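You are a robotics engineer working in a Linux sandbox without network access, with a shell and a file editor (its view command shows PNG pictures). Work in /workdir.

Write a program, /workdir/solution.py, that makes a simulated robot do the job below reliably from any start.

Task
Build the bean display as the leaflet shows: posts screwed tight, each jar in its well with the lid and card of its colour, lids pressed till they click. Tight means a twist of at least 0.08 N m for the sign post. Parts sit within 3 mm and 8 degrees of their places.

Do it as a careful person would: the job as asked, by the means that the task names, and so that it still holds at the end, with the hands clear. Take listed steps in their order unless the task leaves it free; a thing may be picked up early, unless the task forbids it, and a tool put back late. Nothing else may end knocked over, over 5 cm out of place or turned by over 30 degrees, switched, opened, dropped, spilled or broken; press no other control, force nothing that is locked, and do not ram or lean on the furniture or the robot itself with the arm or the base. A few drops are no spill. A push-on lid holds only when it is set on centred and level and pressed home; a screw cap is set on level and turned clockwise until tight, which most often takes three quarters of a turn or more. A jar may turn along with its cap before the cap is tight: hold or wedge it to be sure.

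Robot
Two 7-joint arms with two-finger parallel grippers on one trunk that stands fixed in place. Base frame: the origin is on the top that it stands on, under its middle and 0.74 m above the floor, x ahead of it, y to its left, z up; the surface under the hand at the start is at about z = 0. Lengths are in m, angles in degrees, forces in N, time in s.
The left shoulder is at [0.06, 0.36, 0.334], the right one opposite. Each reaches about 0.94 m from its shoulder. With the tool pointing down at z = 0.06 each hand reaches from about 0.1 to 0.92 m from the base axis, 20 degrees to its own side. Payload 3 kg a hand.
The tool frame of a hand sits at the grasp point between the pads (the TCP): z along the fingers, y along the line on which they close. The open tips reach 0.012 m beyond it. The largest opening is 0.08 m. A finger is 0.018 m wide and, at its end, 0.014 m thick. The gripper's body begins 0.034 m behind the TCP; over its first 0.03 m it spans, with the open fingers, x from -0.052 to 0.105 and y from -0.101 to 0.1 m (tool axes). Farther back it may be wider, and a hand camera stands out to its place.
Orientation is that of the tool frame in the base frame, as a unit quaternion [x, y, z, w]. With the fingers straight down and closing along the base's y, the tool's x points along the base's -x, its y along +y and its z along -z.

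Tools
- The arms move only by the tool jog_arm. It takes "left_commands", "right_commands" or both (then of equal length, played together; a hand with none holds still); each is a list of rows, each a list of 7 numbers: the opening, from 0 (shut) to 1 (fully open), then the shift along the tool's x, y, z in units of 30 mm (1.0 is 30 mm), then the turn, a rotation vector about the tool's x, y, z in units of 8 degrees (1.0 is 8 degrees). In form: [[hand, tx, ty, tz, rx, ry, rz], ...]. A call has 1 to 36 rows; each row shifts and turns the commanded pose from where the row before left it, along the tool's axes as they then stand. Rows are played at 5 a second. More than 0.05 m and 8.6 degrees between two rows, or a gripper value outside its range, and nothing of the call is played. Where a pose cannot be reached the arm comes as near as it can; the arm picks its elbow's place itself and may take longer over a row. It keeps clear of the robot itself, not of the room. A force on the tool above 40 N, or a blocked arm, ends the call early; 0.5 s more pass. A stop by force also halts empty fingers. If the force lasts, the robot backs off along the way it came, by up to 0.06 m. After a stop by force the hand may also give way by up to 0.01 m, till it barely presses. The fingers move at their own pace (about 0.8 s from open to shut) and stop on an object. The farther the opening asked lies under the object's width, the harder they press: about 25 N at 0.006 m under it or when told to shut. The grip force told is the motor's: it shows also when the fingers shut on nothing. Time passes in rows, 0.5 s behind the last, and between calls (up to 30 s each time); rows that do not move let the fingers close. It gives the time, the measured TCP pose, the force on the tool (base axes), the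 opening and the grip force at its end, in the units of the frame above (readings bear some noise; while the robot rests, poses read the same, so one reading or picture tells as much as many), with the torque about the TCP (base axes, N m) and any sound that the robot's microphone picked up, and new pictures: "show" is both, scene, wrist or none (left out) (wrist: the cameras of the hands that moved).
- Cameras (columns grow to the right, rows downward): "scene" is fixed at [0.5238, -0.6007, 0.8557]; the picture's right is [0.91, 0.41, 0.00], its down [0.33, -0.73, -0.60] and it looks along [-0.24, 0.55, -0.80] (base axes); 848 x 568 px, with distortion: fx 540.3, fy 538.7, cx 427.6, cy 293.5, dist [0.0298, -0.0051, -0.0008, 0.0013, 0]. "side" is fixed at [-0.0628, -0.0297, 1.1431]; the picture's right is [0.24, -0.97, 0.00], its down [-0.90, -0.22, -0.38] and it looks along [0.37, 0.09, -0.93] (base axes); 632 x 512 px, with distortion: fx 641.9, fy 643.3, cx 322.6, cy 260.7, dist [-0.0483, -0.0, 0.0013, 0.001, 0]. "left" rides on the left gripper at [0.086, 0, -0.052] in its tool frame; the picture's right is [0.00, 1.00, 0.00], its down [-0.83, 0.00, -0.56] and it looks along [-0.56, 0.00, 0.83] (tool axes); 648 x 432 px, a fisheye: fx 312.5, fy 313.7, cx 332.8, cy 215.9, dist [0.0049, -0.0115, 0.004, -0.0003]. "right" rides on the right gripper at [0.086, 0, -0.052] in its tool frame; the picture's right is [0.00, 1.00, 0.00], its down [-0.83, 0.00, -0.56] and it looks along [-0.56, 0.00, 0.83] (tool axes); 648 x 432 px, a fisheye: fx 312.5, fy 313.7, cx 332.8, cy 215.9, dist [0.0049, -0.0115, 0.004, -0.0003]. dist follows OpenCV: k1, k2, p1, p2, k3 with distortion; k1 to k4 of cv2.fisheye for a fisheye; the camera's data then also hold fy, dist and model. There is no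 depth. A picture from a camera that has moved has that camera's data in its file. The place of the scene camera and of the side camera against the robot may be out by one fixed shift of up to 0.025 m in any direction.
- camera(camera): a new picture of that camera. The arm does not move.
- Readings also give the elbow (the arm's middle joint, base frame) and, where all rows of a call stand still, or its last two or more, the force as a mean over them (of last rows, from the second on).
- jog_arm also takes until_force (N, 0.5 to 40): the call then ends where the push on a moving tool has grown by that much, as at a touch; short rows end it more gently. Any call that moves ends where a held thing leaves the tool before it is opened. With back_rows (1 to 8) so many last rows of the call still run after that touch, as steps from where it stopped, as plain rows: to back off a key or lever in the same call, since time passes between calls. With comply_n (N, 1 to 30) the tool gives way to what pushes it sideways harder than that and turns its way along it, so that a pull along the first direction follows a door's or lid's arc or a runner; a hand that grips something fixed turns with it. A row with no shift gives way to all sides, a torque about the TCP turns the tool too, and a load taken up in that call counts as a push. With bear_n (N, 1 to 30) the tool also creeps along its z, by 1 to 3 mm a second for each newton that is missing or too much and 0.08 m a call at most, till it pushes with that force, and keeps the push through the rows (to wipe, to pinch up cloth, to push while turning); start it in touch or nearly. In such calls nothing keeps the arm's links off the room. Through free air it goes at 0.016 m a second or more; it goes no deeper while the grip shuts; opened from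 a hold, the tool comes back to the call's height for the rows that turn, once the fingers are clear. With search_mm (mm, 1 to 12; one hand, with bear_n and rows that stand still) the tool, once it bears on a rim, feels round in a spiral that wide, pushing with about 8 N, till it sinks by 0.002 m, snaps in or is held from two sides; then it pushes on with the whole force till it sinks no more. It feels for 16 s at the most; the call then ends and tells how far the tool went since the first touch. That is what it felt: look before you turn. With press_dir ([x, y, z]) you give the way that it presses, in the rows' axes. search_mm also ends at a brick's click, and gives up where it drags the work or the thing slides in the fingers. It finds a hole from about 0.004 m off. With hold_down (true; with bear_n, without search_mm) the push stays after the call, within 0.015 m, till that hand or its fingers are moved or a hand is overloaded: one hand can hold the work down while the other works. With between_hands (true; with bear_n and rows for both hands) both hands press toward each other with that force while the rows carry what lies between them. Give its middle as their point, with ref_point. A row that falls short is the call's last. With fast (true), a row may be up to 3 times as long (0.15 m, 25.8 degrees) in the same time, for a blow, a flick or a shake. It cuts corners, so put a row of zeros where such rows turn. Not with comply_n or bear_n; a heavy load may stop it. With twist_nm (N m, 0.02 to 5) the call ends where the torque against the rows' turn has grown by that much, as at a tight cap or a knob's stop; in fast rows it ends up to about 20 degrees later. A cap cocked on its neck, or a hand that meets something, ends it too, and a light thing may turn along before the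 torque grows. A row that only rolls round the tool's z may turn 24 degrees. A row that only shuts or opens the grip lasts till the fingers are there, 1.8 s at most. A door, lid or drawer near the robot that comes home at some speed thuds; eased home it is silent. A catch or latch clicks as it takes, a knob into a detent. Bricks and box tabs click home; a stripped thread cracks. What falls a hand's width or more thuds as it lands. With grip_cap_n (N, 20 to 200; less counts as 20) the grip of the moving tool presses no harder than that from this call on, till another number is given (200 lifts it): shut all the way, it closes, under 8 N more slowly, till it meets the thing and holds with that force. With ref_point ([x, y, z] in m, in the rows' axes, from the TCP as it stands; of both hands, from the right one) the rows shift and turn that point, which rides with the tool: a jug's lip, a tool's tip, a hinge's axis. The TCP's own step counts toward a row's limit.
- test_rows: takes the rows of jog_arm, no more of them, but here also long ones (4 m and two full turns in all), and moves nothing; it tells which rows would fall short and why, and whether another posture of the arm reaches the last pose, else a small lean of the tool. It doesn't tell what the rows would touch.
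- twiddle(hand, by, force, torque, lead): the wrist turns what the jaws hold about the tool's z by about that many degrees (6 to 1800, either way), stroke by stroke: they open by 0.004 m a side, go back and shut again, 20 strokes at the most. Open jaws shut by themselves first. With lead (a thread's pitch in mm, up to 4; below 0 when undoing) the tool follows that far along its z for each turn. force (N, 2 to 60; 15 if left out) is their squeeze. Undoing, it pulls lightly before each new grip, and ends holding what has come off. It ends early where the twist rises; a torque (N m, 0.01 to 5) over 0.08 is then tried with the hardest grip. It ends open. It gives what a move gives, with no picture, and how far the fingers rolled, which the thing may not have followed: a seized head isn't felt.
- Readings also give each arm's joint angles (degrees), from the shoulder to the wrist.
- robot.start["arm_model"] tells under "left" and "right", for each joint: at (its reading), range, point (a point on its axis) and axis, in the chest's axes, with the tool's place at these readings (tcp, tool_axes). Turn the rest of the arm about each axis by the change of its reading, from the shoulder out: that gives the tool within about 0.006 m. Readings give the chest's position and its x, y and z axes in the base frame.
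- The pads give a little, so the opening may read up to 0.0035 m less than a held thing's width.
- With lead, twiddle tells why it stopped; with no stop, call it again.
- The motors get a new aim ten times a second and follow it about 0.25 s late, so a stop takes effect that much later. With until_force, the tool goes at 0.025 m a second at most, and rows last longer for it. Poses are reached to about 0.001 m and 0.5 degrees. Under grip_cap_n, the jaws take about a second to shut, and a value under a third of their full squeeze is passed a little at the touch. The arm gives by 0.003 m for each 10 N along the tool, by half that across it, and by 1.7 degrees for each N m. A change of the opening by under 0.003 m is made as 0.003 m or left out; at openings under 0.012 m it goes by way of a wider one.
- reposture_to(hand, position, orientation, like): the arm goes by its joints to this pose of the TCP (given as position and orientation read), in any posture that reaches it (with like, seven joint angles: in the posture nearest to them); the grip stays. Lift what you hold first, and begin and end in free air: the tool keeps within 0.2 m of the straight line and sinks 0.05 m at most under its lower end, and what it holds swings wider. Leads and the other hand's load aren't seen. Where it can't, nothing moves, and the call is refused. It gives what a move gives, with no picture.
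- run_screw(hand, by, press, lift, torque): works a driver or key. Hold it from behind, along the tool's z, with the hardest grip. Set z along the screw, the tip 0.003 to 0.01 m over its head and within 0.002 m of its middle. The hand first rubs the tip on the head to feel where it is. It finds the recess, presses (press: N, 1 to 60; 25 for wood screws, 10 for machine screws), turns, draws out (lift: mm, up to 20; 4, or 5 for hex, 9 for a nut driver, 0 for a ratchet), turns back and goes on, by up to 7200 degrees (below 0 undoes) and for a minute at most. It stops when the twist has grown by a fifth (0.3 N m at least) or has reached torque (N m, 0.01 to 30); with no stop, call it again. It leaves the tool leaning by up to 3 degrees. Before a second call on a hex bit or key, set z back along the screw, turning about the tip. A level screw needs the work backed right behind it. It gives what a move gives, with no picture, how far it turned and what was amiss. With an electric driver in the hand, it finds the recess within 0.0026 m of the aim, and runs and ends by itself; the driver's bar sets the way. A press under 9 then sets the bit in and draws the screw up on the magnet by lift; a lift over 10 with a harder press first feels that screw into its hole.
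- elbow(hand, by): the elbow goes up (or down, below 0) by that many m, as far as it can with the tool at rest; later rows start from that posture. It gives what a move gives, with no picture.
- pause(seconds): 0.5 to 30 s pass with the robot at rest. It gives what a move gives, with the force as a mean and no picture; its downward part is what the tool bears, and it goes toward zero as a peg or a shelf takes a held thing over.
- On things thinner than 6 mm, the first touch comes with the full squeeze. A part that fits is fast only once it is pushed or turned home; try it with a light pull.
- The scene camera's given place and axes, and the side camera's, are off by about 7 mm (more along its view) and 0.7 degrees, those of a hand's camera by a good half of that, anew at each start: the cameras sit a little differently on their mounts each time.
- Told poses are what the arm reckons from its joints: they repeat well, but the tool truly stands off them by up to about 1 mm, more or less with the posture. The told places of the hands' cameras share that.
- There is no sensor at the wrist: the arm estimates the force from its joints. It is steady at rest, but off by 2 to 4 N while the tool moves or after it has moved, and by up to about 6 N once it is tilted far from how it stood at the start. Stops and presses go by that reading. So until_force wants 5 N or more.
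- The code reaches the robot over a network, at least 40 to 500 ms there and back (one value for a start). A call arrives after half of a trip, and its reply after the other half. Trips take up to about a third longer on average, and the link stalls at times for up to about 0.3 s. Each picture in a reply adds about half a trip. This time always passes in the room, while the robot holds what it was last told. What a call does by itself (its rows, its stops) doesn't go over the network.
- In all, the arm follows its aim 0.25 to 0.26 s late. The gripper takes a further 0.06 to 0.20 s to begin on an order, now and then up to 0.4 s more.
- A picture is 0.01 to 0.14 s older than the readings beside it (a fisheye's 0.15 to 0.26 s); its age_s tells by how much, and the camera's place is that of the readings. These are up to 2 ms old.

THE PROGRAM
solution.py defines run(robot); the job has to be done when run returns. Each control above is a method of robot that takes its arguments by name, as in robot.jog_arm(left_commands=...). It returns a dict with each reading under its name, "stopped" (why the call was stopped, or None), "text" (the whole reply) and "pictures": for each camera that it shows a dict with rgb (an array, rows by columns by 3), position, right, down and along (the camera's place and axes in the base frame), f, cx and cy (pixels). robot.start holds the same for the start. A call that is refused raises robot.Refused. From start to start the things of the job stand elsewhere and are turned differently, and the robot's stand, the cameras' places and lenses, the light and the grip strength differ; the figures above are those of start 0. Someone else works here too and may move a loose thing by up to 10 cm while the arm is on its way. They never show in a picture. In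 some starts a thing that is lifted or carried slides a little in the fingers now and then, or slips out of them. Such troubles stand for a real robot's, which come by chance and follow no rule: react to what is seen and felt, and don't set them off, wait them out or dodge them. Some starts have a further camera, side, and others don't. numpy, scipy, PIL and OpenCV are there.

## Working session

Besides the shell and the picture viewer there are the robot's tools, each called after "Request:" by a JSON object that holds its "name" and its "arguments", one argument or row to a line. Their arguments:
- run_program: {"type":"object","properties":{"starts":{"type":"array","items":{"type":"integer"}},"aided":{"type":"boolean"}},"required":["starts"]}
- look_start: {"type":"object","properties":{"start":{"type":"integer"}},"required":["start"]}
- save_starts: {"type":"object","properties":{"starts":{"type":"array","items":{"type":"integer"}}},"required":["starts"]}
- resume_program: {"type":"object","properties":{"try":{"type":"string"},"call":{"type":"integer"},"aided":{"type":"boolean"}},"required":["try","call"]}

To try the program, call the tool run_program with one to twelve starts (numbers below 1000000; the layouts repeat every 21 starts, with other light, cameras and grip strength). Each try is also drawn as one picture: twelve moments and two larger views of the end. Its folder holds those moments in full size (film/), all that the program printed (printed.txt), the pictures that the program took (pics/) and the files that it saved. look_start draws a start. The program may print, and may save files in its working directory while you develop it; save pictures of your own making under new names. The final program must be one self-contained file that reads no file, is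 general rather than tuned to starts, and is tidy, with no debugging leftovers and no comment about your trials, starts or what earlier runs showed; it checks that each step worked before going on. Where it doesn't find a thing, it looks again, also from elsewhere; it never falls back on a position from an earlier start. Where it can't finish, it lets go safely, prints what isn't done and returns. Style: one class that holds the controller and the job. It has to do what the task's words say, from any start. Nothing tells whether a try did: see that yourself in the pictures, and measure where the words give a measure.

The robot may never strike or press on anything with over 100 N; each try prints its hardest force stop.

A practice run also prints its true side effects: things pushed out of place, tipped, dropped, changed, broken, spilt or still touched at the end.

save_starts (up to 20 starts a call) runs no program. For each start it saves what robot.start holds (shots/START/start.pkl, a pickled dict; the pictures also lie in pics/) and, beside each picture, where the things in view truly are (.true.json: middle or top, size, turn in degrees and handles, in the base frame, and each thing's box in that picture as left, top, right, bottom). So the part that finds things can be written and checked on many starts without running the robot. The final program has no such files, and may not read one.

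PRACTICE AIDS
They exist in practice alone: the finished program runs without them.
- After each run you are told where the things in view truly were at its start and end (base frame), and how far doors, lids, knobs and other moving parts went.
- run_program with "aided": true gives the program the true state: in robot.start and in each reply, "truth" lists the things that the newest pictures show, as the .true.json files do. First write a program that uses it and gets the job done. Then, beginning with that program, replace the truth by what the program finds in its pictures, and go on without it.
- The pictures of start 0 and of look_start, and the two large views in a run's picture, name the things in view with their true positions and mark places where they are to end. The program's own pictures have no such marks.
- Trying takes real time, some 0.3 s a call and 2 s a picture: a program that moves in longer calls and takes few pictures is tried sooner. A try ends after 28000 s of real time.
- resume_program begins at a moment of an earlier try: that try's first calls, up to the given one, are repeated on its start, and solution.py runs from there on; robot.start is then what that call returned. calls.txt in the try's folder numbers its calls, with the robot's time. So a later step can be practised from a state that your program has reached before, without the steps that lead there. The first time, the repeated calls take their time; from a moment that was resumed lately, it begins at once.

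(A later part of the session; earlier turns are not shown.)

View /tmp/stop174b.png

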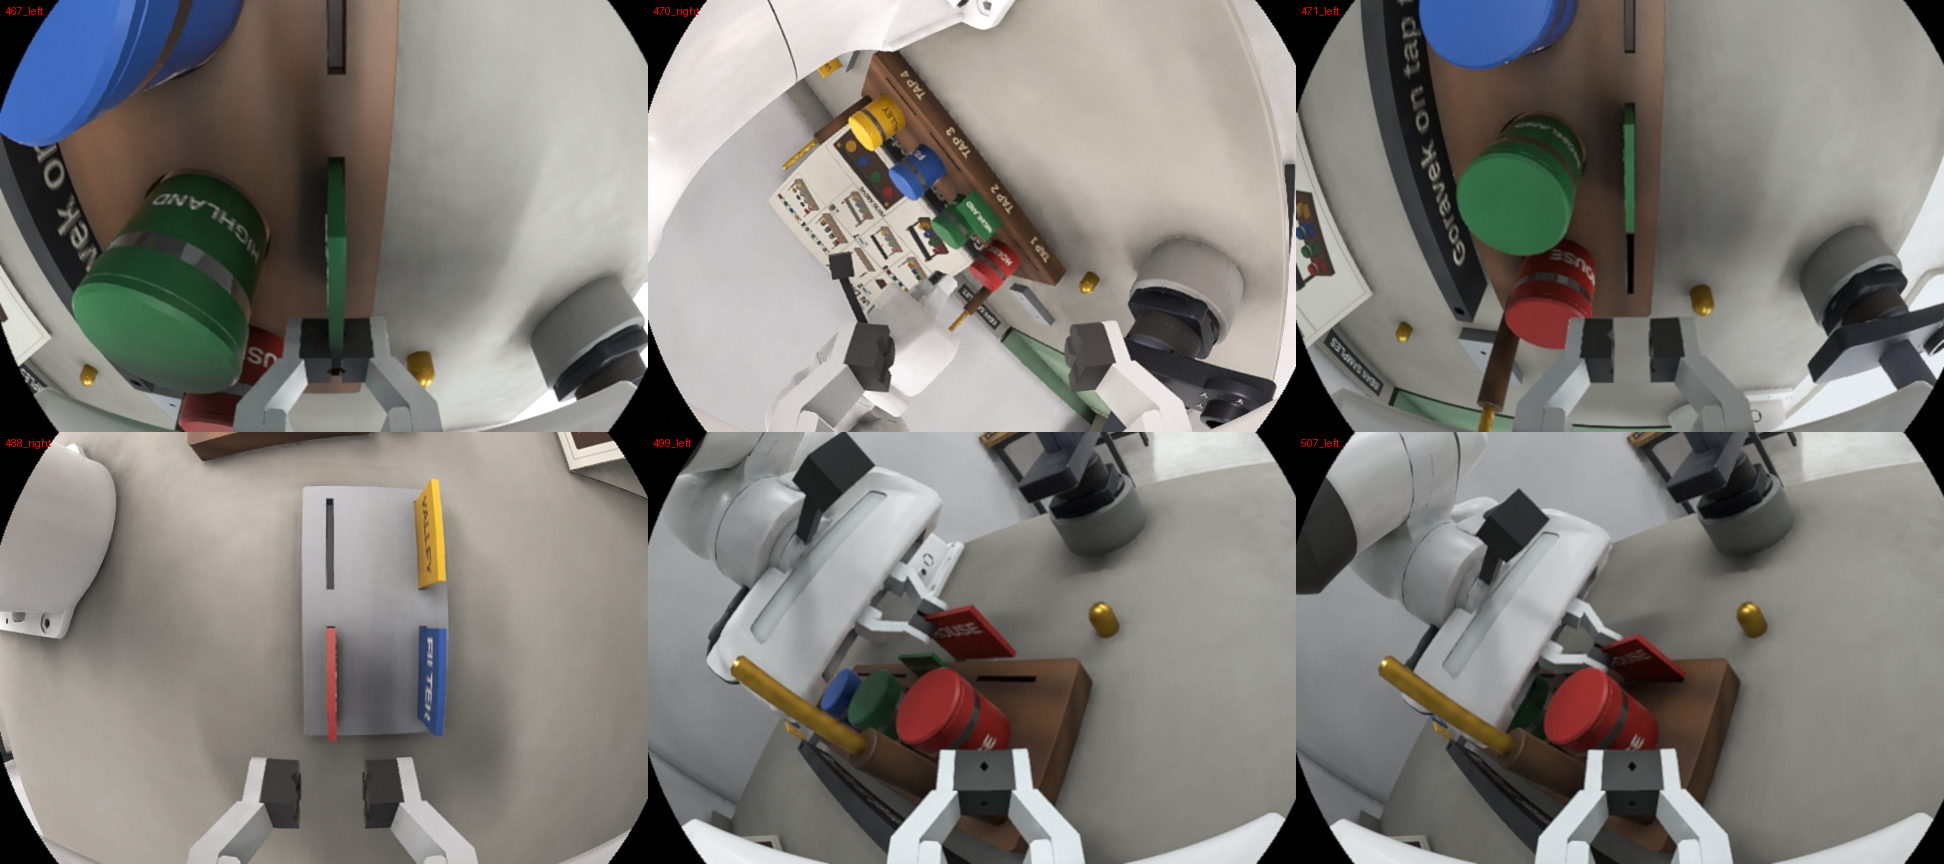

